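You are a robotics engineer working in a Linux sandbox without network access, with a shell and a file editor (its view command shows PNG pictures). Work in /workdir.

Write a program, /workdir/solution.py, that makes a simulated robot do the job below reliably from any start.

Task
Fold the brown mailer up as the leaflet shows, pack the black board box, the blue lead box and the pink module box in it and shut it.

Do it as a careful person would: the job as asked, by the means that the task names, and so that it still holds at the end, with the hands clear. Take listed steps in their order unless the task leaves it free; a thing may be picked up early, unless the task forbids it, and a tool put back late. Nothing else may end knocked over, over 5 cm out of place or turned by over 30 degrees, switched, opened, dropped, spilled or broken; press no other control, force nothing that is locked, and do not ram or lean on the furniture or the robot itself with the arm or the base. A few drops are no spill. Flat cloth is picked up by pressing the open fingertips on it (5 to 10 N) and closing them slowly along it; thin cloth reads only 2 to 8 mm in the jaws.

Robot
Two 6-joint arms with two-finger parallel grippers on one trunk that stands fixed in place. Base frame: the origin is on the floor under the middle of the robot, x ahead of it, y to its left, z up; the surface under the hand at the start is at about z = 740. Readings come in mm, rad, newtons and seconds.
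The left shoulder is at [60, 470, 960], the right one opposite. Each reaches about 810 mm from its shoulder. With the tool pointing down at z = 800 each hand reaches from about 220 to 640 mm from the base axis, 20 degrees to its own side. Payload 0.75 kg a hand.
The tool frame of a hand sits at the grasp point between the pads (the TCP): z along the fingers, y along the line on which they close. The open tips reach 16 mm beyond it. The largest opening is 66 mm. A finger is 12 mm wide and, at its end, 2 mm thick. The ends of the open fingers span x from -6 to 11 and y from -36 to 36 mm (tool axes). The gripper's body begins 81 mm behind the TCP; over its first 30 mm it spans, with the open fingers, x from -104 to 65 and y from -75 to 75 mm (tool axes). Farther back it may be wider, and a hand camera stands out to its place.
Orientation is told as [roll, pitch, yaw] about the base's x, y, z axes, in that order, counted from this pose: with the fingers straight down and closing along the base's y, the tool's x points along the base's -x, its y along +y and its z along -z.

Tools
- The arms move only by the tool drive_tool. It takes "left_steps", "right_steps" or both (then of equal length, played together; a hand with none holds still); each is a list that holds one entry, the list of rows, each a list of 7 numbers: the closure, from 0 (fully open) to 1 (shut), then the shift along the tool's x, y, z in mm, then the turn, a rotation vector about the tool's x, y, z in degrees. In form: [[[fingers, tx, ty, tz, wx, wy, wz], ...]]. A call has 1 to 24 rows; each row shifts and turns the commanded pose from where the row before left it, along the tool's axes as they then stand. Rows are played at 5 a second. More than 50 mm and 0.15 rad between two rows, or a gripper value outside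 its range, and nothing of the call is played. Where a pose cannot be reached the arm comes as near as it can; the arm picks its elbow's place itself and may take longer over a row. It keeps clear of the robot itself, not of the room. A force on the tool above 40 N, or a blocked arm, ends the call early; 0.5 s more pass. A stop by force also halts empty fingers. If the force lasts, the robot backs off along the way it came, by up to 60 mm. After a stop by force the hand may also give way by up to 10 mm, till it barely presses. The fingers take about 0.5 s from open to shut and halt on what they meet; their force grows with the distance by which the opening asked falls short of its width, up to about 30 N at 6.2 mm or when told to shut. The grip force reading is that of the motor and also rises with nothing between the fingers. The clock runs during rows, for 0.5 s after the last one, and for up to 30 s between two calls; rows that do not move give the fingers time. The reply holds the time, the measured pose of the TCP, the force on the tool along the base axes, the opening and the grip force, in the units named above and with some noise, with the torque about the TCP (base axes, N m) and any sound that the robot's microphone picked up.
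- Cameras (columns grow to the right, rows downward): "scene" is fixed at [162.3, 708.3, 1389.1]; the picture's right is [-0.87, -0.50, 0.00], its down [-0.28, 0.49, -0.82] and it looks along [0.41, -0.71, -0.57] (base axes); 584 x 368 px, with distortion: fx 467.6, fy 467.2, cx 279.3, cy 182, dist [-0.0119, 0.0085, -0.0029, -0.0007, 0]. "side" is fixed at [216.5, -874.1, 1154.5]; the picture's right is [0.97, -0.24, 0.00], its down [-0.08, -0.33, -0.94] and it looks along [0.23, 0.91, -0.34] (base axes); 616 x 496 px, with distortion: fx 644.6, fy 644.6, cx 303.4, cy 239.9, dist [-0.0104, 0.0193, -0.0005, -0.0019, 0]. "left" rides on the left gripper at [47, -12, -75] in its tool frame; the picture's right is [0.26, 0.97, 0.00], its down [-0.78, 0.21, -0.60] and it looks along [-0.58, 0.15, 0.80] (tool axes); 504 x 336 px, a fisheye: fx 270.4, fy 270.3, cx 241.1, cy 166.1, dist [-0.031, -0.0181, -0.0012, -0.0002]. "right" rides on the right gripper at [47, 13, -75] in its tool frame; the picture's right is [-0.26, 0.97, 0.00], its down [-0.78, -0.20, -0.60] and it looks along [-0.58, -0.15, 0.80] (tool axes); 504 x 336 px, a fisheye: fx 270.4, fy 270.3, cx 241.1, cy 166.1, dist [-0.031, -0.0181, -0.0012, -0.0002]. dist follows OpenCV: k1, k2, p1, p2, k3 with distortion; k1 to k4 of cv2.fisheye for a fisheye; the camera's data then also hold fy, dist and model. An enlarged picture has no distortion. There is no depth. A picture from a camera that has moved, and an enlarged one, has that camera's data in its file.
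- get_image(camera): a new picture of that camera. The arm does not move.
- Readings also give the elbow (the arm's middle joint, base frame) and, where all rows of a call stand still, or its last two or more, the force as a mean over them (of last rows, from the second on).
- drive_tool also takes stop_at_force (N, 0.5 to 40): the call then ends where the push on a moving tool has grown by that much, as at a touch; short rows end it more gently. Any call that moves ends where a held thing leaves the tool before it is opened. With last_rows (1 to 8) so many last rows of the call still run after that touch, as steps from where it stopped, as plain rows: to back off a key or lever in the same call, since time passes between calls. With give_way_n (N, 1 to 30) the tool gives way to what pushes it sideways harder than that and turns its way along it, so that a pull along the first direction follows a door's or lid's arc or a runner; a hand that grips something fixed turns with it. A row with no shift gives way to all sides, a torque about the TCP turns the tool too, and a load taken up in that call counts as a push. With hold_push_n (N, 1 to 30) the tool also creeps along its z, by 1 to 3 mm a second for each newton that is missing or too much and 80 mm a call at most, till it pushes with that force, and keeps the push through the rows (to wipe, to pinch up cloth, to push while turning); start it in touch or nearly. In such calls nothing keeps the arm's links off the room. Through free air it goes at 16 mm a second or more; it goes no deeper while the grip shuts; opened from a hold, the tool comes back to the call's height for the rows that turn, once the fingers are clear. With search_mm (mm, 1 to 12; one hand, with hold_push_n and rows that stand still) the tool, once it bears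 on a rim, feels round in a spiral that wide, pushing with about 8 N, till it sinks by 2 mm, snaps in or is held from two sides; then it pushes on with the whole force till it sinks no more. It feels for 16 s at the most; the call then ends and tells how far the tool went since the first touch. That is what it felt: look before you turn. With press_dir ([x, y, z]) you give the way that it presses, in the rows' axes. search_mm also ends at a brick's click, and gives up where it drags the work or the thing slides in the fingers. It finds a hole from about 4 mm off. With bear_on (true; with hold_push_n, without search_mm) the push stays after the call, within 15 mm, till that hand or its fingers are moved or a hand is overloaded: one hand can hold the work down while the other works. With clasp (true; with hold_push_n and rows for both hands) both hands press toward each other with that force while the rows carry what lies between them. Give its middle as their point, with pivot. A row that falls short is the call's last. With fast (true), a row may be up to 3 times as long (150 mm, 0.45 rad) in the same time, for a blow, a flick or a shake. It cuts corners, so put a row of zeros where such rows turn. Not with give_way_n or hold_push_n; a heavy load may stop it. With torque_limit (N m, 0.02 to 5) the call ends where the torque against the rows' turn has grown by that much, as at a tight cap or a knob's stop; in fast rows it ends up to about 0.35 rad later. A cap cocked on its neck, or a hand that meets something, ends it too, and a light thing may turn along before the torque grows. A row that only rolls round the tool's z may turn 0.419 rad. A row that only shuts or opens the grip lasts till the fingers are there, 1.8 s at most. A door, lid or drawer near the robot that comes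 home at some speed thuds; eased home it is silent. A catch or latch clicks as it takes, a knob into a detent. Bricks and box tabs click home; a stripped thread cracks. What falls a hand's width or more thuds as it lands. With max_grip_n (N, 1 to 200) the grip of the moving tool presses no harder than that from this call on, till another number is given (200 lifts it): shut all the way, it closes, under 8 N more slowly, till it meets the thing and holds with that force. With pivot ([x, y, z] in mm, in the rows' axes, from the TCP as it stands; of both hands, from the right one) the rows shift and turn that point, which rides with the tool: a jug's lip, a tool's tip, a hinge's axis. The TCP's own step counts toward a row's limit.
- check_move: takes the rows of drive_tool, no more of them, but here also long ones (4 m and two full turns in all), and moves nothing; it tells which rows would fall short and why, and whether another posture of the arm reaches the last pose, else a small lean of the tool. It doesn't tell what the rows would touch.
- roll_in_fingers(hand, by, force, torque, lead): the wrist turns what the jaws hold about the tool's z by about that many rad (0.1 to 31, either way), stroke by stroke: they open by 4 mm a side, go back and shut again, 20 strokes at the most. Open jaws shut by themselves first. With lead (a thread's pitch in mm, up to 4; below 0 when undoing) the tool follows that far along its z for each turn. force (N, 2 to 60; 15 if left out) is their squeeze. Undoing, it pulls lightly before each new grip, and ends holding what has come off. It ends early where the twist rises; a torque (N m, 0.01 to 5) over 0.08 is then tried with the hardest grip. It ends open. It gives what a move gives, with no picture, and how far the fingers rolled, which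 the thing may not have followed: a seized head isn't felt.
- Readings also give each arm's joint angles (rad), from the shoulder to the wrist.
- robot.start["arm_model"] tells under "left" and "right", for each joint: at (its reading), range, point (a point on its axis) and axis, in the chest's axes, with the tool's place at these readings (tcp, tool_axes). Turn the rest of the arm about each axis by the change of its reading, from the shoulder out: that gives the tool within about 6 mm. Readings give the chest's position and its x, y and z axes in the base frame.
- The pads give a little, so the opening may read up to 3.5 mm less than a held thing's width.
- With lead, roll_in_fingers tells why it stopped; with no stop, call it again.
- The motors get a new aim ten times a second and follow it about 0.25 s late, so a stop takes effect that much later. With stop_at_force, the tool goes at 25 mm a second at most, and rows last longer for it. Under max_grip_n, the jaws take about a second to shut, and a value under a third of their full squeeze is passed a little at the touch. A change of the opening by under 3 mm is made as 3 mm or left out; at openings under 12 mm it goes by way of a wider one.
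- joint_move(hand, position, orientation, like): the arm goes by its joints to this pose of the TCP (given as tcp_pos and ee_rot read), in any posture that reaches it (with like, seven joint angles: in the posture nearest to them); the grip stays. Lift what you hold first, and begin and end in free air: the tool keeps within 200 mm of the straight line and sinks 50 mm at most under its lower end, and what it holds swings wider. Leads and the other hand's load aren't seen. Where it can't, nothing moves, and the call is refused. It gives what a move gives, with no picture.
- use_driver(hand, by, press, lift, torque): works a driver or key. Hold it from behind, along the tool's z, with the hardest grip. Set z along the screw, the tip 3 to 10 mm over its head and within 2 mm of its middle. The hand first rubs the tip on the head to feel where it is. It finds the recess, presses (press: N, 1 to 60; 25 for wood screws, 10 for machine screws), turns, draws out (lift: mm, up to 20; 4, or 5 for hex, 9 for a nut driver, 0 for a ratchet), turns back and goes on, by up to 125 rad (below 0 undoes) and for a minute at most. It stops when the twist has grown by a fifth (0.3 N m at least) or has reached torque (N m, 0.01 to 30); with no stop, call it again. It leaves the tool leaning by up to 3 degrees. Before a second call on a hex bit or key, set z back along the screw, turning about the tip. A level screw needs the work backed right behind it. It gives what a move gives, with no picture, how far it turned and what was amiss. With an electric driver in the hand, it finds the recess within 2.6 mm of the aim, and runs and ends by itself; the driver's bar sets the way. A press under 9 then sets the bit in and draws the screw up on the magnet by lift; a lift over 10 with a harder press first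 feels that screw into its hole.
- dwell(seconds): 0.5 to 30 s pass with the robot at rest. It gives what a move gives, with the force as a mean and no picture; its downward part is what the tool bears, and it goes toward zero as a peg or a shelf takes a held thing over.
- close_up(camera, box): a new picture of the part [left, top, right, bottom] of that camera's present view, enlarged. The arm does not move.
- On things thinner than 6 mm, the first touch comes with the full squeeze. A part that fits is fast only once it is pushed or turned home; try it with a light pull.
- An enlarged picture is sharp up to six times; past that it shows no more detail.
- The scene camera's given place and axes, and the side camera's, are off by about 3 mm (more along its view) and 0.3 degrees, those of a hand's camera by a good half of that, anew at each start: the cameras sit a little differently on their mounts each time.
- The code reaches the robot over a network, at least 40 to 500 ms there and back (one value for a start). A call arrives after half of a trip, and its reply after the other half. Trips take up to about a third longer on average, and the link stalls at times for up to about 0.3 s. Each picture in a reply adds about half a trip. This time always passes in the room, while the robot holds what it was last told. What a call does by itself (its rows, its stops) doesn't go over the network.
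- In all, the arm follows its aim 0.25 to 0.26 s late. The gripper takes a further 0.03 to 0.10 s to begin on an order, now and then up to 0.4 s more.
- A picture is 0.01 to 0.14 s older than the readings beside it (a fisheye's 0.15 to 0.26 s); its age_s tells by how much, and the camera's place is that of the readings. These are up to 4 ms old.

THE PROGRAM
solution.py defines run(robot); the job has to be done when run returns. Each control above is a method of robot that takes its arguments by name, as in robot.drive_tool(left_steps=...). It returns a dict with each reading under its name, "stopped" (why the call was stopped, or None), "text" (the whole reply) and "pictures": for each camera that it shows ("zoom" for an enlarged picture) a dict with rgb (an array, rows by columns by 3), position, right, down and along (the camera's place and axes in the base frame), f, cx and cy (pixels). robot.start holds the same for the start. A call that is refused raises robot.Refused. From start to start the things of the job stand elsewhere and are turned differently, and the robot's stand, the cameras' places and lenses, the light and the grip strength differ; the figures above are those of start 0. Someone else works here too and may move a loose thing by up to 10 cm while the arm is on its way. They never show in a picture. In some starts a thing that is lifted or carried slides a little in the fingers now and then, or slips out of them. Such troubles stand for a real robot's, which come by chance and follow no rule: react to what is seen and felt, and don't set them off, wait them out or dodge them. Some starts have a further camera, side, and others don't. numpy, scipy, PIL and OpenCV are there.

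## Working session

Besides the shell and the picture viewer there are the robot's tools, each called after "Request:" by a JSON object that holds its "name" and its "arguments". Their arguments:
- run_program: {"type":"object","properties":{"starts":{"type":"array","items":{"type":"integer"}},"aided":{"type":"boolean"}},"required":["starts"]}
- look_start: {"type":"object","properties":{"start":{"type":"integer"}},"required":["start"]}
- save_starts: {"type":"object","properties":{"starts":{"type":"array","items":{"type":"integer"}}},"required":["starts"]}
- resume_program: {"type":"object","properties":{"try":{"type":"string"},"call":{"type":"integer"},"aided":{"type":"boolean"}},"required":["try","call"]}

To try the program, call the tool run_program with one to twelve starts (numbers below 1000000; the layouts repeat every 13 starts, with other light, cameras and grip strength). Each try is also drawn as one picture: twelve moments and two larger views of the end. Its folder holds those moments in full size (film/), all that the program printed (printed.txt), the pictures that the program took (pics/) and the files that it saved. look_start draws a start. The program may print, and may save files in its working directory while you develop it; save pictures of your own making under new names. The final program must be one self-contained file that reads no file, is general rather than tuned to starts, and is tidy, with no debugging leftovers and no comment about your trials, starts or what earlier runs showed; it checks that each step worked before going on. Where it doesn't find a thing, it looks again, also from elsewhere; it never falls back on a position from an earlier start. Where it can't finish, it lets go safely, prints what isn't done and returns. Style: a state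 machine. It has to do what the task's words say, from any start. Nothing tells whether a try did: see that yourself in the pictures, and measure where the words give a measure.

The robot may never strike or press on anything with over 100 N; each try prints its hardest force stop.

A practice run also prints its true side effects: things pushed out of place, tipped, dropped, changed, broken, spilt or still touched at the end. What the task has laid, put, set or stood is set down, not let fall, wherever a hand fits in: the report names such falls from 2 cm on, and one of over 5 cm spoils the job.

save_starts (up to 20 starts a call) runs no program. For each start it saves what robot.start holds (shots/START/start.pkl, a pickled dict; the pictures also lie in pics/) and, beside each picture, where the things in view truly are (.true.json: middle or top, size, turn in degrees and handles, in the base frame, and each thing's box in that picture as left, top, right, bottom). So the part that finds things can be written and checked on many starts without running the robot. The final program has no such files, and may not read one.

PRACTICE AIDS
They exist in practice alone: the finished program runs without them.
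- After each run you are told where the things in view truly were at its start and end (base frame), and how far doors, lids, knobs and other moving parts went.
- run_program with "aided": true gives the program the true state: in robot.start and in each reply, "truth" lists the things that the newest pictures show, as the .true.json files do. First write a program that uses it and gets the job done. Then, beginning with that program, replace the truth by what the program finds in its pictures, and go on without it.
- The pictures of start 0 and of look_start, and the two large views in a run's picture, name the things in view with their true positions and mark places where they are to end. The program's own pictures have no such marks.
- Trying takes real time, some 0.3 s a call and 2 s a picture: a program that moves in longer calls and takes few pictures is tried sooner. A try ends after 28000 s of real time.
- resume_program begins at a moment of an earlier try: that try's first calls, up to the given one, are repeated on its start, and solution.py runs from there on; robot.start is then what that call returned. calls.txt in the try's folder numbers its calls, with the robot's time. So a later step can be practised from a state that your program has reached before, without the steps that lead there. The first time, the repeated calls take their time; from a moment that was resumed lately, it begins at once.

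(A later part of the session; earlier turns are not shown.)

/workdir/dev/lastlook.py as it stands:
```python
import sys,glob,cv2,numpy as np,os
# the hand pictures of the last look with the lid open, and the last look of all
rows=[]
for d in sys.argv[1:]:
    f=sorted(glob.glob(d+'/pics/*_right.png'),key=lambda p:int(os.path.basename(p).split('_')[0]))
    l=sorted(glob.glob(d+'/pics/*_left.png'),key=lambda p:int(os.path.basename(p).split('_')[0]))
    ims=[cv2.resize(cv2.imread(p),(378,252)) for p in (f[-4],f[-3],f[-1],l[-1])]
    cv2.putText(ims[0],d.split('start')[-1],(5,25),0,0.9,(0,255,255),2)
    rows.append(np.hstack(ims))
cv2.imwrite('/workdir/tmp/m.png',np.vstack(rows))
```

```bash
cd /workdir; cat parts/25_items.py
```

```text
def hidden_pixels(cam, tcp, axes, gap):
    """What the hand's own fingers and the rim of its lens take from its camera's picture."""
    rows, columns = np.indices(cam["rgb"].shape[:2])
    hidden = (np.hypot(columns - cam["cx"], rows - cam["cy"]) > 0.94 * cam["f"]).astype(np.uint8)
    for side in (1, -1):
        points = np.array([(x, side * (gap / 2 + y), z) for z, xs, ys in FINGER_SECTIONS
                           for x in np.linspace(*xs, 5) for y in ys])
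        pixels = project(cam, tcp + points @ axes.T)
        cv2.fillConvexPoly(hidden, cv2.convexHull(np.round(pixels).astype(np.int32)), 1)
    return hidden > 0


# ---------------------------------------------------------------- finding the boxes

def has_colour(name, colours):
    """Where the colours are those of the named box, apart from its label."""
    total = colours.sum(-1) + 0.06
    red, green, blue = np.moveaxis(colours, -1, 0) / total
    if name == "blue":
        return blue - red > 0.09
    if name == "pink":
        return (red - green > 0.04) & (blue - green > 0)
    return (total < 1.35) & (np.abs(blue - red) < 0.09) & (red - green < 0.03)


def item_outline(cam, x, y, heading, size):
    """The part of the table that a box covers as seen from a camera."""
    corners = np.array([(a, b, c) for a in (-0.5, 0.5) for b in (-0.5, 0.5) for c in (0, 1)])
    corners = [x, y, TABLE] + (corners * size) @ turn(UP, heading).T - cam["position"]
    shadow = cam["position"] + corners * ((TABLE - cam["position"][2]) / corners[:, 2:])
    return shadow[cv2.convexHull(shadow[:, :2].astype(np.float32), returnPoints=False)[:, 0], :2]


def beyond_outline(outline, points):
    """How far points lie outside a convex outline; below zero inside it."""
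    normals = unit(np.roll(outline, -1, 0) - outline)[:, ::-1] * [1, -1]
    return (points @ normals.T - (outline * normals).sum(1)).max(1)


def fit_item(cam, name, rim):
    """Fit a box, lying flat or on its side, to points of its outline: (miss in mm, item)."""
    length, width, height = SIZES[name]
    seen, fits = rim.mean(0), []
    for size, doubt in (((length, width, height), 0.0), ((length, height, width), 1.0)):
        def misses(x):
            return beyond_outline(item_outline(cam, *x, size), rim)

        guess = seen + (cam["position"][:2] - seen) * size[2] / 2 / (cam["position"][2] - TABLE)
        for heading in (0, 60, 120):
            fit = least_squares(misses, [*guess, heading], loss="soft_l1", max_nfev=15)
            fits.append((np.abs(fit.fun).mean() + doubt, Item(name, *fit.x, size)))
    return min(fits, key=lambda fit: fit[0])


def sightings(cam, name):
    """What in a picture may be the named box on the table, as (doubt, item)."""
    step = 1.5
    grid = table_grid(step, (200, 770), (-590, 440))
    colours = sample(cam["colours"], project(cam, grid))
    unseen = ~np.isfinite(colours).all(-1)
    if name != "black":
        unseen |= has_colour("black", colours) & (colours.sum(-1) < 0.9)
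    mask = ~grown(~grown(has_colour(name, colours), 3), 3)
    usable, clear = grown(mask, 2) & ~grown(unseen, 2), ~grown(unseen, 2)
    for blob in cv2.findContours(mask.astype(np.uint8), cv2.RETR_EXTERNAL, cv2.CHAIN_APPROX_NONE)[0]:
        hull = cv2.convexHull(blob)
        area = cv2.contourArea(hull) * step**2
        if not 1200 < area < 14000:
            continue
        inside = cv2.fillConvexPoly(np.zeros(mask.shape, np.uint8), hull, 1) > 0
        rim = grid[inside & grown(~inside, 1) & usable][::3, :2]
        around = colours[grown(inside, 5) & ~inside & clear]
        if min(len(rim), len(around)) < 20:
            continue
        miss, item = fit_item(cam, name, rim)
        outline = item_outline(cam, *item.centre[:2], item.heading, item.size)
        label = (colours[inside & ~grown(~inside, 4)].mean(-1) > 0.6).sum() * step**2
        yield (miss + 5 * abs(1 - area / cv2.contourArea(outline.astype(np.float32)))
               + 4 * (~is_table(around) & ~is_card(around)).mean()
               + 0.4 * np.linalg.norm(item.centre - cam["position"]) / cam["f"]
               + 2.5 * (name == "black" and label < 300)), item


def find_item(views, name):
    """The likeliest sighting of a box in these pictures, or None."""
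    doubt, item = min((seen for cam in views for seen in sightings(cam, name)),
                      key=lambda seen: seen[0], default=(np.inf, None))
    log('   find',name,f'{doubt:.1f}',item and (item.centre,round(item.heading),item.size[2]))
    return item if doubt < 5.5 else None


def find_in_tray(views, mailer, name):
    """The named box in the folded mailer, known by its white label and the colour round that."""
    grid = mailer.to_base(table_grid(1, (-55, 56), (-96, 97), CARD + SIZES[name][2]))
    found = []
    for cam in views:
        colours = sample(cam["colours"], project(cam, grid))
        white = (colours.min(-1) > 0.4) & (np.abs(brownness(colours)) < 0.05)
        mask = ~grown(~grown(white & ~has_colour("pink", colours), 3), 3)
        for blob in cv2.findContours(mask.astype(np.uint8), cv2.RETR_EXTERNAL, cv2.CHAIN_APPROX_NONE)[0]:
            corners = cv2.boxPoints(cv2.minAreaRect(blob))
            label = cv2.fillConvexPoly(np.zeros(mask.shape, np.uint8), np.int32(corners), 1) > 0
            share = has_colour(name, colours[grown(label, 4) & ~grown(label, 1)]).mean()
            dv, du = max(np.diff(corners, axis=0), key=np.linalg.norm)
            x, y, _ = grid[label].mean(0)
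            if label.sum() > 700: log('   tray',name,label.sum(),round(share,2),mailer.to_local([x,y,TABLE])[:2],round(wrap(np.degrees(np.arctan2(dv, du)),180)))
            if 700 < label.sum() < 3200 and share > 0.5:
                heading = mailer.heading + wrap(np.degrees(np.arctan2(dv, du)), 180)
                found.append((share * label.sum(), Item(name, x, y, heading, floor=TABLE + CARD)))
    return max(found, key=lambda seen: seen[0], default=(0, None))[1]
```

```bash
cd /workdir; cat parts/40_job.py
```

```text
# ---------------------------------------------------------------- the job

HOLD = 19.0         # N asked of a hand that pins the mailer
LIGHT_HOLD = 14.0
CLASP = 4.0         # N asked of each hand that slides it by its side walls
SETTING_TIME = 15   # s for which a crease is kept overbent, so that it springs back less
WALL_TIME = 45      # the same for the front and the back wall
WING_BEND = 152     # degrees from which a wing springs back to square
EAR_REACH = 40      # mm from its crease at which an ear is pushed
MIDDLE_U = 4.0      # the middle of the room that the tuck flap leaves
GRIP_OFFSET = 6.0   # a box is held this far off its middle, to keep the hand from the lid
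OVERVIEW = ((-30, 260, 250), (-160, 160, 280))      # places of a hand's camera, from the mailer
FLAP_VIEWS = {"target": (0, 150, 30), "eyes": ((-40, 330, 230), (-150, 200, 230))}
LID_VIEWS = {"target": (30, 0, 110), "eyes": ((-40, 250, 320), (-130, 170, 330))}
BACK_WALL_PLACE, BOX_PLACE = (330, -20), (398, -20)     # where the arms reach the work best
PACKING = {"black": -40, "blue": 42, "pink": 1.5}       # the order, and the places across the floor
TABLE_VIEWS = [((260, 300, 1060), (440, 340, TABLE)), ((360, 260, 1060), (600, 240, TABLE)),
               ((290, 400, 1040), (360, 420, TABLE)), ((330, 170, 1070), (420, 40, TABLE)),
               ((420, 380, 1040), (600, 380, TABLE)), ((420, 170, 1090), (620, 60, TABLE))]
TABLE_MAP = table_grid(10)
WORK_AREA = {"right": -365, "left": 275}     # the hands sweep low between these y
LIFT_STEPS = np.r_[6.5:20:0.75, 20:40:1.25]


class Workplace:
    """What is known of the things on the table, and the moves and looks that all steps share."""

    def __init__(self, robot):
        self.body = Body(robot)
        self.arms, self.move = self.body.arms, self.body.move
        self.eyes = Eyes(robot, self.body)
        self.mailer, self.items, self.held = None, dict.fromkeys(SIZES), None
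        self.bare, self.pinning = np.zeros(TABLE_MAP.shape[:2], bool), None

    def angle(self, hand, *creases):
        return sum(self.mailer.angles[sided(hand, name)] for name in creases)

    def at(self, hand, u, v, z, pose=None, push=None, finger=0.0, **more):
        """A goal in the mailer's frame, told for the left hand and mirrored for the right."""
        s, m = SIGN[hand], self.mailer
        if pose is not None:
            more["axes"] = m.axes @ attitude(hand, *pose)
        if push is not None:
            more["force"] = m.axes @ (np.array(push, float) * [1, s, 1])
        return Goal(m.to_base([u, s * v, z]), finger=s * finger, **more)

    def on(self, hand, panel, point, angles, pose=None, push=None, ride=False, **more):
        """A goal at a point of a panel, told in the flat blank, for the creases at these angles.
        The push turns with the panel; the pose does so with ride."""
        s = SIGN[hand]
        folded = self.mailer.supposing({sided(hand, name): a for name, a in angles.items()})
        rot, shift = folded.frames()[sided(hand, panel)]
        goal = self.at(hand, 0, 0, 0, pose, **more)
        goal.point = rot @ (np.array(point, float) * [1, s, 1]) + shift
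        if ride:
            goal.axes = rot @ attitude(hand, *pose)
        if push is not None:
            goal.force = rot @ (np.array(push, float) * [1, s, 1])
        return goal

    def place_of(self, hand, finger=0.0):
        """Where the fingertips are, in the terms of at()."""
        tip, axes = self.arms[hand].pose()
        return self.mailer.to_local(tip + SIGN[hand] * finger * axes[:, 1]) * [1, SIGN[hand], 1]

    def pin(self, hand, above, near, onto, down, look=True):
        """Pin the mailer to the table, making sure on the way that it lies where it did."""
        self.move({hand: above})
        if look:
            self.glance()
        self.move({hand: near}, settle=True)
        self.move({hand: [onto, Goal(force=-down * UP, rows=2)]})
        self.pinning = hand
        if look:
            self.glance()

    def hold(self, hand, u, v, pose, back=0, down=HOLD, look=True):
        """Pin a flat panel with the shut fingertips."""
        self.pin(hand, [self.at(hand, u - back, v, 75, pose, grip=1.0)],
                 [self.at(hand, u - back, v, 20), self.at(hand, u, v, 16)],
                 self.at(hand, u, v, 4, pace=6), down, look)

    def hold_rim(self, hand, down=LIGHT_HOLD):
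        """Pin a side wall with one fingertip on its top and the other outside it. The outer one
        is led against the wall; then the gap narrows, so that the wall is not wedged in it."""
        def at(v, z, gap, **more):
            return self.at(hand, 10, v, z, (0, 55, 0), finger=-gap / 2, grip=1 - gap / 66, **more)

        self.move({hand: [at(140, 100, 16), Goal(rows=2)]})
        say(self,hand,'sag')
        self.arms[hand].make_up_sag()
        self.pin(hand, [at(140, 100, 16)], [at(112, 66.5, 16), at(95.5, 66.5, 16, pace=4)],
                 at(97.5, 59, 9.2, pace=3), 0)
        for force in (3, down):
            self.move({hand: [Goal(force=-force * UP, rows=2)]})
            say(self,hand,'rim',-4.6)
            if not -8 < self.arms[hand].lag()[2] < 7:
                raise Trouble("the fingers are not astride the edge of the wall")

    def let_go(self, *hands, height=70):
        self.move({hand: [Goal(force=np.zeros(3), rows=2), Goal(shift=8 * UP, pace=4),
                          Goal(shift=(height - 8) * UP)] for hand in hands})

    def reach_in(self, hand, u, v, pose, back=10, down=HOLD):
        """Pin the floor between the standing walls."""
        self.move({hand: [self.gate(hand, grip=1.0), self.at(hand, u - back - 10, v + 20, 125, pose)]})
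        self.hold(hand, u, v, pose, back, down)

    def reach_out(self, hand):
        v = self.place_of(hand)[1]
        self.move({hand: [Goal(force=np.zeros(3), rows=2), Goal(shift=10 * UP, pace=5),
                          self.at(hand, -5, v, 30), self.at(hand, -20, v + 10, 125),
                          self.at(hand, -60, 210, 140), self.at(hand, -60, 210, 140, (0, 10, 0, 60))]})

    def withdraw(self, hand):
        """Take a hand back from whatever it touches. It keeps a box that it holds."""
        arm, gap = self.arms[hand], self.body.gap(hand)
        carrying = self.held is not None and self.held.hand == hand
        grip = None if carrying or gap < 1 else max(0.0, 1 - (gap + 14) / 66)
        self.move({hand: [Goal(force=np.zeros(3), rows=3), Goal(grip=grip, rows=3)]},
                  **({} if carrying else {"max_grip_n": 200}))
        tip, axes = arm.pose(arm.aim)
        if not carrying and self.mailer and np.linalg.norm(tip - self.mailer.origin) < 320:
            with suppress(Trouble):
                self.move({hand: [Goal(shift=8 * UP, pace=4), Goal(shift=-60 * axes[:, 2], pace=15)]})
        self.move({hand: [Goal(shift=max(0, TABLE + 130 - arm.pose()[0][2]) * UP, pace=20)]})
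        if self.mailer and self.mailer.angles["back"] > 30:
            self.move({hand: [self.aside(hand)]})

    def withdraw_both(self):
        """The hand that pins the mailer leaves last, so that the other does not drag it along."""
        for hand in sorted(HANDS, key=lambda hand: hand == self.pinning):
            with suppress(Trouble, self.body.robot.Refused):
                self.withdraw(hand)

    def aside(self, hand):
        """A place beside the box from which the way to all others is free."""
        return self.at(hand, -50, 230, 130)

    def gate(self, hand, **more):
        """The place from which a hand goes into the box, with its slim side to the lid."""
        return self.at(hand, -60, 210, 130, (0, 15, 10, 190), **more)

    def wait(self, seconds):
        for left in range(seconds, 0, -30):
            self.body.robot.dwell(seconds=min(left, 30))

    def brace(self, hand, push, rows=4, down=HOLD):
        """The goal for the holding hand that answers this push of the working hand."""
        force = self.mailer.axes @ (np.array(push, float) * [1, SIGN[hand], 1])
        return {OTHER[hand]: [Goal(force=-down * UP - force, rows=rows)]}

    def meet_edge(self, hand, u, v, push):
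        """Push the outer finger along the table against the edge of a flat flap, firmly enough
        to lift that edge by friction. Gives the height at which the fingertip reads there.
        It comes aslant, since a tip that is pushed away from the shoulder digs in."""
        def at(z, off=0, **more):
            return self.at(hand, u + 0.8 * off, v + off, z, finger=JAW, **more)

        self.move({hand: [at(70, 10, pose=(0, 8), grip=0.0), at(13, 10)]}, settle=True)
        self.move({hand: [at(-3, 10, pace=5, push=(0, 0, -2)), Goal(rows=2)]})
        level = self.place_of(hand, JAW)[2]
        self.move({hand: [at(level - 1, push=(0, -push, -2.5), rows=7), Goal(rows=3)],
                   **self.brace(hand, (0, -0.85 * push, 0), rows=8)})
        say(self,hand,f'met {level:.1f}',JAW)
        felt = np.clip(self.place_of(hand, JAW)[1] - v - 3, -8, 1)
        self.mailer = self.mailer.changed(PLACE, SIGN[hand] * felt * self.mailer.axes[:2, 1])
        self.move({hand: [at(level - 1, rows=3),
                          *(at(level + rise, push=(0, -push, 0), rows=6) for rise in (1, 3, 5))]})
        return level

    # ------------------------------------------------------------ looking

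    def viewpoint(self, hand, eye, target):
        """The goal that puts a hand's camera at eye, with the target just off the fingertips."""
        x, y, z = np.subtract(target, eye)
        lean = np.degrees(np.arctan2(-SIGN[hand] * y, -z))
        axes = attitude(hand, 0, lean, np.degrees(np.arctan2(x, np.hypot(y, z))) - 19)
        return Goal(eye + axes @ [-47, 0, 91], axes, grip=0.0, force=np.zeros(3))

    def look_at_mailer(self, hands=HANDS, target=(20, 0, 30), eyes=OVERVIEW):
        """Pictures from these hands, each from several places, and from the fixed cameras."""
        origin = np.clip(self.mailer.origin, [340, -70, TABLE], [420, 30, TABLE])
        views = []
        for eye in eyes:
            self.move({hand: [self.viewpoint(hand, origin + np.multiply(eye, [1, SIGN[hand], 1]),
                                             self.mailer.to_base(np.multiply(target, [1, SIGN[hand], 1]))),
                              Goal(rows=2)] for hand in hands})
            views += self.eyes.look(*hands)
        return views + self.eyes.look(*self.eyes.fixed, middle=self.mailer.to_base([30, 0, 60]))

    def inspect(self, creases=(), hands=HANDS, **aim):
        """Measure where the mailer lies and how far these creases are folded."""
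        views = self.look_at_mailer(hands, **aim)
        before(self,views,creases)
        self.mailer = track(views, self.mailer, creases)
        after(self,creases)

    def glance(self):
        """Make sure, without moving a hand, that the mailer lies where it was last seen."""
        views = self.eyes.look(*HANDS, *self.eyes.fixed, middle=self.mailer.to_base([30, 0, 60]))
        note(self,'GLANCE',views=views)
        if has_moved(views, self.mailer):
            raise Trouble("the mailer has been moved")

    def survey(self):
        """Find the blank, and learn from it where the hands and cameras truly are."""
        first = [self.eyes.shoot(name) for name in self.eyes.nudges]
        self.eyes.learn_colours(first)
        blank, _ = find_blank(first)
        x, y = np.clip([blank.x, blank.y], [330, -70], [380, 30])
        views = []
        for dx, dy, z, *pose in ((-30, 150, 160, 30, 30, -15), (0, 140, 120, 0, 20, 0),
                                 (-40, 150, 170, -25, 0, -8), (20, 150, 110, -55, 0, 15),
                                 (50, 190, 140, -85, 0, 0), (-50, 175, 165, -72, 0, 5),
                                 (-40, 170, 190, 0, 35, 0)):
            self.move({hand: [Goal(np.array([x + dx, y + s * dy, TABLE + z]),
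                                   attitude(hand, *pose), grip=0.0), Goal(rows=2)]
                       for hand, s in SIGN.items()})
            views += [self.eyes.shoot(hand) for hand in HANDS]
        views += [self.eyes.shoot(name, blank.to_base([70, 0, 0])) for name in self.eyes.fixed]
        self.eyes.learn_colours(views)
        blank, score = find_blank(views)
        mailer, agree = self.eyes.calibrate(views, blank)
        if score < 0.55 or agree < 800:
            raise Trouble("the flat mailer is not to be seen")
        if any(has_moved(list(map(self.eyes.placed, part)), mailer) for part in (first, views[-4:])):
            raise Trouble("the mailer has been moved")
        self.mailer = mailer
        note(self, 'survey', score, agree, [np.degrees(a.offsets) for a in self.arms.values()], views=views)

    def lost(self):
        return [name for name, item in self.items.items() if not item]

    def is_inside(self, item, margin=0):
        return (np.abs(self.mailer.to_local(item.centre)[:2]) - [WALL_U, WALL_V] < margin).all()

    def look_into_tray(self, hand):
        """Look for the lost boxes from over the folded mailer's floor."""
        self.move({hand: [self.gate(hand, grip=0.0)]})
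        for v in (45, 15):
            self.move({hand: [self.at(hand, -6, v, 110, (0, 0, 16, 180)), Goal(rows=2)]})
            views = self.eyes.look(hand); note(self,'inbox',self.lost(),views=views)
            self.items.update({name: find_in_tray(views, self.mailer, name) for name in self.lost()})
        self.move({hand: [self.gate(hand)]})

    def find_items(self):
        """Look from one place after another till the lost boxes are found."""
        for hand in HANDS:
            if self.lost() and min(self.angle(side, "outer") for side in HANDS) > 80:
                self.look_into_tray(hand)
        for eye, target in TABLE_VIEWS:
            if not self.lost():
                return
            self.move({hand: [self.viewpoint(hand, np.multiply(eye, [1, s, 1]),
                                             np.multiply(target, [1, s, 1])), Goal(rows=2)]
                       for hand, s in SIGN.items()})
            views = self.eyes.look(*HANDS, *self.eyes.fixed)
            note(self,'table',views=views)
            for cam in views:
                self.bare = self.bare | is_table(sample(cam["colours"], project(cam, TABLE_MAP)))
            self.items.update({name: find_item(views, name) for name in self.lost()})
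        if self.lost():
            raise Trouble(f"the {self.lost()[0]} box is not to be seen")

    # ------------------------------------------------------------ sliding

    def press_points(self, start, end, pose):
        """Two places of the mailer, far apart, that the hands reach all along a slide: on the
        top of a side wall that stands, else on flat card."""
        rims = {hand: (10, s * 99.5) for hand, s in SIGN.items() if self.angle(hand, "outer") > 80}
        spots = [(0, s * v) for v in (195, 145) for hand, s in SIGN.items() if hand not in rims]
        if max(start.angles.values()) < 10:
            spots += [(u, s * v) for u, v in ((-80, 70), (85, 70), (170, 60), (240, 45))
                      for s in (1, -1)]

        def fits(hand, spot):
            tips = [mailer.to_base([*spot, CARD]) for mailer in (start, end)]
            return all(tip[0] > 250 and self.arms[hand].spare_reach(
                tip + 70 * UP, attitude(hand, *pose)) > 5 for tip in tips)

        def width(pair):
            return min((m.axes[:2, :2] @ np.subtract(*pair))[1] for m in (start, end))

        lefts, rights = ([rims[hand]] if hand in rims else [spot for spot in spots if fits(hand, spot)]
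                         for hand in HANDS)
        pairs = [(a, b) for a in lefts for b in rights]
        if not pairs or max(map(width, pairs)) < 130:
            raise Trouble("the mailer lies out of reach")
        return dict(zip(HANDS, max(pairs, key=width)))

    def slide(self, x, y, heading):
        """Bring the mailer toward a place, turning it by 40 degrees at most."""
        start = self.mailer
        way = np.array([x - start.x, y - start.y, wrap(heading - start.heading)])
        way[2] = np.clip(way[2], -40, 40)
        stages = [start.changed(PLACE, part * way) for part in np.linspace(0, 1, 7)]
        if min(self.angle(hand, "outer") for hand in HANDS) > 80:
            self.slide_clasped(stages)
        else:
            self.slide_pressed(stages)

    def slide_clasped(self, stages):
        """Lead the mailer through these places between the fingertips, by its side walls."""
        def at(hand, mailer, v, z=40, push=0.0, **more):
            return Goal(mailer.to_base([10, SIGN[hand] * v, z]), attitude(hand, 0, 55), grip=1.0,
                        force=-SIGN[hand] * push * mailer.axes[:, 1], **more)

        start, end = stages[0], stages[-1]
        self.move({hand: [at(hand, start, 145, 100)] for hand in HANDS})
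        self.glance()
        self.move({hand: [at(hand, start, 120)] for hand in HANDS}, settle=True)
        self.move({hand: [at(hand, stage, 105, push=CLASP, rows=4) for stage in stages] for hand in HANDS})
        for h in HANDS: say(self,h,'clasped')
        self.mailer = end
        self.move({hand: [at(hand, end, 105, rows=3), at(hand, end, 125, pace=5), at(hand, end, 145, 100)]
                   for hand in HANDS})

    def slide_pressed(self, stages):
        """Draw the mailer through these places with the fingertips pressed on it.
        Tips that push away from the robot dig in, so they trail and press less."""
        start, end = stages[0], stages[-1]
        pose = (0, 20, -12 if end.x - start.x > 20 else 0)

        def over(hand, spot, z, **more):
            return Goal(start.to_base([*spot, z]), attitude(hand, *pose), grip=1.0, **more)

        def drawing(hand):
            arm = self.arms[hand]
            tips = [mailer.to_base(start.to_local(arm.pose(arm.aim)[0])) for mailer in stages]
            ease = np.clip(self.body.load(hand) - 12, 0, 12) * (tips[-1][0] > tips[0][0] + 15)
            return [Goal(tip + 0.8 * ease * UP, force=1.7 * unit(tip - before) - 6 * UP, pace=10)
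                    for before, tip in zip(tips, tips[1:])]

        for hand, spot in self.press_points(start, end, pose).items():
            if self.angle(hand, "outer") > 80:
                self.hold_rim(hand, 6)
            else:
                self.pin(hand, [over(hand, spot, 70)], [over(hand, spot, 14)],
                         over(hand, spot, 1, pace=5), 6, look=hand == "left")
        self.move({hand: drawing(hand) for hand in HANDS})
        for h in HANDS: say(self,h,'drew')
        self.mailer = end
        self.let_go(*HANDS)
```

```bash
cd /workdir; cat parts/60_pack.py
```

```text
class Packing(Workplace):
    """The steps that move the three boxes."""

    def grasp_of(self, item):
        """The best way to take a box across its width: (ease, pitch, heading)."""
        if self.is_inside(item):
            twist = wrap(item.heading - self.mailer.heading, 180)
            return 0, 16, self.mailer.heading + np.clip(twist, -15, 15)
        arm, options = self.arms[item.hand], []
        for twist in (0, -14, 14, 180):
            for pitch in (16, 22):
                heading = self.bearing(item.hand, item.centre)
                heading += wrap(item.heading - heading, 180) + twist
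                axes = turn(UP, heading) @ attitude(item.hand, 0, 0, pitch, 180)
                motor = item.centre + axes @ [-104, 0, -97]
                ease = min(motor[0] - 180, 20, *(arm.ease(item.centre + z * UP, axes) for z in (0, 100)))
                options.append((ease - (pitch - 16) / 2 - min(abs(twist), 16) / 3, pitch, heading))
        return max(options)

    def at_item(self, item, height, **more):
        """The goal of the grasp, with the fingertips this high over what the box lies on."""
        _, pitch, heading = item.grasp
        point = item.centre + turn(UP, heading) @ [-GRIP_OFFSET, 0, 0]
        return Goal(np.array([*point[:2], item.floor + height]),
                    turn(UP, heading) @ attitude(item.hand, 0, 0, pitch, 180), **more)

    def bearing(self, hand, point):
        """The direction in which a point lies from a hand's shoulder."""
        x, y, _ = point - self.arms[hand].kin.points[0]
        return np.degrees(np.arctan2(y, x))

    def draw_nearer(self, item):
        """Slide a box that lies far off, or hard by the mailer, toward the shoulder."""
        hand = item.hand
        outward = turn(UP, self.bearing(hand, item.centre))
        way = unit([0, 0.6 * SIGN[hand], 0] - outward[:, 0])
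        ahead = min(5, item.size[1] / 2 - 0.85 * item.size[2])      # so that it does not tip
        top = item.centre + item.size[2] / 2 * UP + ahead * way
        self.move({hand: [Goal(top + 80 * UP - 60 * outward[:, 0], outward @ attitude(hand, 0, 0, 34),
                               grip=1.0), Goal(top + 14 * UP)]}, settle=True)
        self.move({hand: [Goal(top + UP, pace=5), Goal(force=-4 * UP, rows=2),
                          Goal(top + UP + 90 * way, outward @ attitude(hand, 0, 0, 24),
                               force=way - 4 * UP, pace=10)]})
        self.let_go(hand)
        item.centre += 90 * way

    def close_in(self, name):
        """Bring the open hand just over a box, looking anew on the way; gives the box."""
        item, height = self.items[name], 110
        for _ in range(7):
            hand = item.hand
            item.grasp = self.grasp_of(item)
            inside = self.is_inside(item)
            if not inside and (item.grasp[0] < 0 or self.is_inside(item, 55)):
                self.draw_nearer(item)
                item.grasp = self.grasp_of(item)
            if inside and height == 110:
                self.move({hand: [self.gate(hand)]})
            self.move({hand: [self.at_item(item, height, grip=0.0), Goal(rows=1)]}, settle=True)
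            views = self.eyes.look(hand); note(self,'hover',name,height,titem(self,name,0),views=views)
            seen = find_in_tray(views, self.mailer, name) if inside else find_item(views, name)
            shift = np.linalg.norm(seen.centre - item.centre) if seen else np.inf
            twist = wrap(seen.heading - item.heading, 180) if seen else 0
            if height < 110 and shift < 8 and abs(twist) < 7:
                seen.hand, seen.grasp = hand, item.grasp
                return seen
            height = seen.size[2] + 14 if shift < 25 and abs(twist) < 25 else 110
            if height == 110:
                self.move({hand: [Goal(shift=(TABLE + 110 - self.arms[hand].pose()[0][2]) * UP)]})
            if inside and height == 110:
                self.move({hand: [self.gate(hand)]})
            self.items[name] = seen
            self.find_items()
            item = self.items[name]
        raise Trouble(f"the {name} box does not stay in sight")

    def sink(self, hand, goal, **options):
        """Go down to a goal, aiming off by the lag so far; gives how far the hand was held up."""
        lag = self.arms[hand].lag()
        goal.shift = goal.shift - lag
        self.move({hand: [goal, Goal(rows=1)]}, **options)
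        say(self,hand,'lower')
        return self.arms[hand].lag()[2] - max(lag[2], -4)

    def lower(self, hand, goals, **options):
        """Go down by stages; if the hand is held up and bears on something, come up again."""
        for goal in goals:
            if self.sink(hand, goal, **options) > 5 and self.body.load(hand) > 4:
                self.move({hand: [Goal(shift=30 * UP, pace=10)]}, **options)
                raise Trouble("something is in the way of the hand")

    def pick(self, name):
        """Take a box, unless it is held already, and lift it just off the table."""
        if self.held:
            return
        item = self.close_in(name)
        hand = item.hand
        self.move({hand: [self.at_item(item, item.size[2] + 6)]}, settle=True)
        self.lower(hand, [self.at_item(item, z, pace=6) for z in (item.size[2] - 8, item.grip_height)])
        self.move({hand: [self.at_item(item, item.grip_height)]}, settle=True)
        self.move({hand: [Goal(grip=1.0, rows=7)]}, max_grip_n=18)
        say(self,hand,'picked')
        self.held = item
        self.check_grip()
        self.move({hand: [Goal(shift=12 * UP, pace=6)]}, carrying=True)
        self.check_grip()

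    def check_grip(self):
        item = self.held
        if not -5 < self.body.gap(item.hand) - item.size[1] < 8:
            self.items[item.name] = self.held = None
            raise Trouble(f"the {item.name} box is not in the fingers")

    def carry(self, height, *goals):
        """Lift the box that is held this far over the table, and take it along the goals."""
        hand = self.held.hand
        rise = TABLE + self.held.grip_height + height - self.arms[hand].pose()[0][2]
        self.move({hand: [Goal(shift=max(rise, 0) * UP), *goals]}, settle=True, carrying=True)
        self.check_grip()

    def set_down(self, goal, room):
        """Lower the box that is held till it stands, and open the fingers by this much."""
        hand = self.held.hand
        for z in (6, 1, -4):
            goal.shift, goal.pace = z * UP, 3
            if self.sink(hand, goal, carrying=True) > 2.5:
                break
        self.check_grip()
        self.held = None
        self.move({hand: [Goal(grip=max(0, 1 - (self.body.gap(hand) + room) / 66), rows=4),
                          Goal(shift=30 * UP, pace=8), Goal(shift=55 * UP)]}, max_grip_n=200)

    def in_the_way(self):
        """The boxes that lie where the hands or the mailer will pass, the outermost first."""
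        found = [item for item in self.items.values()
                 if (SIGN[item.hand] * (item.corners()[:, 1] - WORK_AREA[item.hand])).min() < 0]
        return sorted(found, key=lambda item: -abs(item.centre[1]))

    def parking_for(self, item):
        """The nearest bare place beside the work area, and whether the way to it is free."""
        others = np.array([other.centre for other in self.items.values() if other.name != item.name])
        edge, options = WORK_AREA[item.hand], []
        for x in range(310, 560, 15):
            for beyond in (55, 70):
                place = np.array([x, edge + SIGN[item.hand] * beyond, item.centre[2]])
                under = (np.abs(TABLE_MAP - place)[..., :2] < [55, 45]).all(-1)
                room = np.linalg.norm(others - place, axis=1).min()
                way = np.linalg.norm(np.linspace(item.centre, place, 12)[:, None] - others, axis=2).min()
                cost = (np.linalg.norm(place - item.centre) + 900 * (1 - self.bare[under].mean())
                        + 10 * max(0, 120 - room) + 150 * (way < 95))
                options.append((cost, tuple(place), way >= 95))
        return min(options)[1:]

    def park(self):
        """Set the box that is held aside."""
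        item = self.held
        (x, y, _), free = self.parking_for(item)
        hand, pitch = item.hand, item.grasp[1]
        places = []
        for askew in range(-150, 181, 30):
            place = Item(item.name, x, y, self.bearing(hand, np.array([x, y, 0])) + askew, item.size)
            place.grasp = (0, pitch, place.heading)
            goal = self.at_item(place, 20)
            places.append((min(20, self.arms[hand].ease(goal.point, goal.axes))
                           - abs(wrap(place.heading - item.grasp[2])) / 20
                           - 15 * abs(sind(place.heading)), askew, place))
        place = max(places)[2]
        height = np.clip(self.arms[hand].pose()[0][2] - TABLE - item.grip_height, 16 if free else 46, 90)
        self.carry(height, self.at_item(place, item.grip_height + height, pace=20),
                   self.at_item(place, item.grip_height + 14))
        self.set_down(self.at_item(place, item.grip_height), 16)
        self.items[item.name] = place

    def put(self, v):
        """Set the box that is held on the mailer's floor."""
        item = self.held
        hand, (_, pitch, heading) = item.hand, item.grasp
        pose = (SIGN[hand] * wrap(heading - item.heading, 180), 0, pitch, 180)

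        def at(z, **more):
            return self.at(hand, MIDDLE_U - GRIP_OFFSET, SIGN[hand] * v, z + item.grip_height, pose, **more)

        self.carry(80, self.at(hand, -30, 190, 80 + item.grip_height, pose),
                   at(80), at(70, pace=8))
        self.glance()
        self.lower(hand, [at(z, pace=8) for z in (58, 45, 32, 16)], carrying=True)
        self.set_down(at(CARD), 8)
        x, y, _ = self.mailer.to_base([MIDDLE_U, v, 0])
        self.items[item.name] = (find_in_tray(self.eyes.look(hand), self.mailer, item.name)
                                 or Item(item.name, x, y, self.mailer.heading, item.size, TABLE + CARD))
        self.move({hand: [self.aside(hand)]})

    def spread(self, hand):
        """Open the fingers between the two outer boxes, to make room for the third."""
        def at(z, **more):
            return self.at(hand, MIDDLE_U + 3, SIGN[hand] * PACKING["pink"], z, (0, 0, 15, 180), **more)

        self.move({hand: [self.gate(hand, grip=1.0), at(110)]})
        self.glance()
        self.move({hand: [at(55)]}, settle=True)
        self.lower(hand, [at(z, pace=8) for z in (43, 32, 11)])
        self.move({hand: [*(Goal(grip=grip) for grip in np.linspace(0.9, 0.36, 11)), Goal(rows=2),
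                          Goal(grip=0.7, rows=2), at(110, pace=20), self.gate(hand)]})


class Closing(Workplace):
    """The steps that shut the lid."""

    def hold_contents(self, hand):
        """Pin the mailer through the box in its middle."""
        self.pin(hand, [self.gate(hand, grip=1.0), self.at(hand, -30, 20, 110, (0, 20, 22, 195))],
                 [self.at(hand, -8, 5, 52)], self.at(hand, -8, 5, 38, pace=6), LIGHT_HOLD)

    def leave_contents(self, hand):
        self.move({hand: [Goal(force=np.zeros(3), rows=2), Goal(shift=10 * UP, pace=5),
                          self.at(hand, -35, 20, 95), self.at(hand, -70, 210, 130, (0, 15, 10, 190)),
                          self.at(hand, -60, 220, 140, (0, 20))]})

    def fold_wing(self, hand, bend):
        """Sweep a wing round with the shut fingertips, coming from the side. The lid gives way
        at first, and the fingers follow it."""
        start, lid = self.angle(hand, "wing"), self.angle(hand, "lid")

        def face(a, reach=39, off=0, push=0.0, **more):
            point = (LID_U + 47, WING_V + reach, np.interp(a, [0, 70, 110], [-7, -3, -3]) - off)
            angles = {"wing": a, "lid": lid + push * np.interp(a, [60, 100], [6, 0])}
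            goal = self.on(hand, "wing", point, angles, None, (0, 0, push), grip=1.0, **more)
            yaw = np.interp(a, [0, 70, 150], [-26, -8, 12])
            goal.axes = self.mailer.axes @ attitude(hand, yaw, 76, 0, -72)
            return goal

        self.move({hand: [face(start, 100, 16), face(start, 39, 16)]}, settle=True)
        say(self,hand,f'wing from {start:.0f}'); see(self,'wing0',size=400,at=(0,0,100),cam='scene')
        self.move({hand: [face(a, push=np.interp(a - start, [0, 18], [0.3, 1.3]))
                          for a in np.linspace(start, bend, 28)]})
        self.wait(SETTING_TIME); say(self,hand,'swept'); see(self,'wing',size=400,at=(0,0,100),cam='scene')
        self.mailer.angles[hand + " wing"] = 90
        self.move({hand: [*(face(a) for a in range(140, 79, -10)), face(80, off=70)]})

    def from_front(self, pitch, lean=18):
        """The right hand's axes, closing across the lid's creases and swung toward the robot."""
        return self.mailer.axes @ turn([0, -1, 0], pitch) @ attitude("right", 0, lean, 0, -90)

    def crease_tuck(self):
        """Take the tuck flap by its edge and bend it forward while the lid stays upright."""
        def held(lid, tuck, reach=32, slack=0, **more):
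            return self.on("right", "tuck", (TUCK_U + reach, 40, CARD / 2), {"lid": lid, "tuck": tuck},
                           axes=self.from_front(lid + tuck + slack), **more)

        lid, tuck = self.mailer.angles["lid"], self.mailer.angles["tuck"]
        self.move({"right": [self.at("right", -10, 200, 260, (0, 30, 0, -90), grip=0.4),
                             held(lid, tuck, 68, slack=8)]}, settle=True)
        self.move({"right": [held(lid, tuck, pace=10)]}, settle=True)
        self.move({"right": [Goal(grip=1.0, rows=4)]})
        say(self,'right','grasp')
        if self.body.gap("right") < 0.8:
            raise Trouble("the tuck flap is not in the fingers")
        self.move({"right": [held(1, tuck, pace=5),
                             *(held(1, a, slack=min(a - tuck, 3)) for a in np.arange(tuck + 3, 94, 3))]})
        self.wait(SETTING_TIME)
        say(self,'right','tuck'); see(self,'bent',size=400,at=(0,0,100),cam='scene')
        self.mailer.angles.update({"lid": 3, "tuck": 57})
        self.move({"right": [*(held(1, a) for a in range(90, 54, -6)), Goal(grip=0.6, rows=3),
                             held(1, 54, 75, pace=15)]})

    def tuck_in(self):
        """Get the ridge between lid and tuck flap into the jaws and lead the flap into the box;
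        then the rear finger alone presses the lid home."""
        def by_flap(lid, tuck, reach, pitch, back, down, off=0):
            goal = self.on("right", "tuck", (TUCK_U + reach, 10, -off), {"lid": lid, "tuck": tuck},
                           axes=self.from_front(pitch, np.interp(lid, [0, 40], [24, 10])),
                           finger=-20.5, grip=1 - 41 / 66)
            goal.force = self.mailer.axes @ [back / 2, 0, -down / 1.35]
            return goal

        def by_lid(lid, gap, pitch, back, down):
            goal = self.on("right", "lid", (TUCK_U - 38, 10, 0), {"lid": lid},
                           axes=self.from_front(pitch, 10), finger=gap / 2, grip=1 - gap / 66)
            goal.force = self.mailer.axes @ [back / 2, 0, -down / 1.35]
            return goal

        def follow(place, *stations):
            for first, last in zip(stations, stations[1:]):
                goals = [place(*station) for station in np.linspace(first, last, 8)[1:]]
                self.move({"right": goals, "left": [Goal(force=-LIGHT_HOLD * UP - goal.force * [1, 1, 0])
                                                    for goal in goals]})
                say(self,'right',finger=-20.5); see(self,str(last),size=350,at=(0,0,70),cam='scene',save=last[0]>44)
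                if self.arms["right"].lag()[2] > 7:
                    raise Trouble("the lid is held up")

        lid = np.clip(self.mailer.angles["lid"], 0, 10)
        start = (lid, 55, 38, 0, 0, 0)
        self.move({"right": [by_flap(lid, 55, 38, 8, 0, 0, off=45), by_flap(*start, off=10)]}, settle=True)
        follow(by_flap, start, (10, 75, 38, 0, -1.5, 3.5), (22, 95, 38, 0, 0, 5.5),
               (35, 116, 37, 3, 0.5, 6), (52, 120, 38, 22, 1.5, 5.5), (70, 118, 38, 38, 3, 4.5))
        follow(by_lid, (70, 41, 38, 3, 4.5), (73, 56, 0, -1, 4), (92, 60, -6, 0, 10))
        self.wait(SETTING_TIME)
        self.mailer.angles.update({"lid": 90, "tuck": 89})
        self.let_go(*HANDS)
```

```bash
cd /workdir; python3 dev/lastlook.py runs/120_start149 runs/120_start2150 runs/120_start30151 runs/120_start4152 runs/120_start6154 runs/120_start70155; cp tmp/m.png tmp/m1.png; python3 dev/lastlook.py runs/120_start8156 runs/120_start90157 runs/120_start10158 runs/120_start110159 runs/120_start12160; cp tmp/m.png tmp/m2.png; ls runs/120_start50153 runs/120_start50153/film; cat runs/120_start50153/printed.txt | head -40
```

```text
runs/120_start50153:
calls.txt
film
film.png
pics
printed.txt
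solution.py

runs/120_start50153/film:
00_0s.png
01_90s.png
02_217s.png
03_280s.png
04_341s.png
05_400s.png
06_432s.png
07_474s.png
08_509s.png
09_526s.png
10_570s.png
11_603s.png
trouble: the pink box is not to be seen
trouble: the pink box is not to be seen
trouble: the pink box is not to be seen
trouble: the pink box is not to be seen
trouble: the pink box is not to be seen
trouble: the pink box is not to be seen
trouble: the pink box is not to be seen
trouble: the pink box is not to be seen
trouble: the pink box is not to be seen
trouble: the pink box is not to be seen
trouble: the pink box is not to be seen
trouble: the pink box is not to be seen
Not done: the step search failed. The mailer is not shut and these boxes are not packed: black, blue, pink.
```

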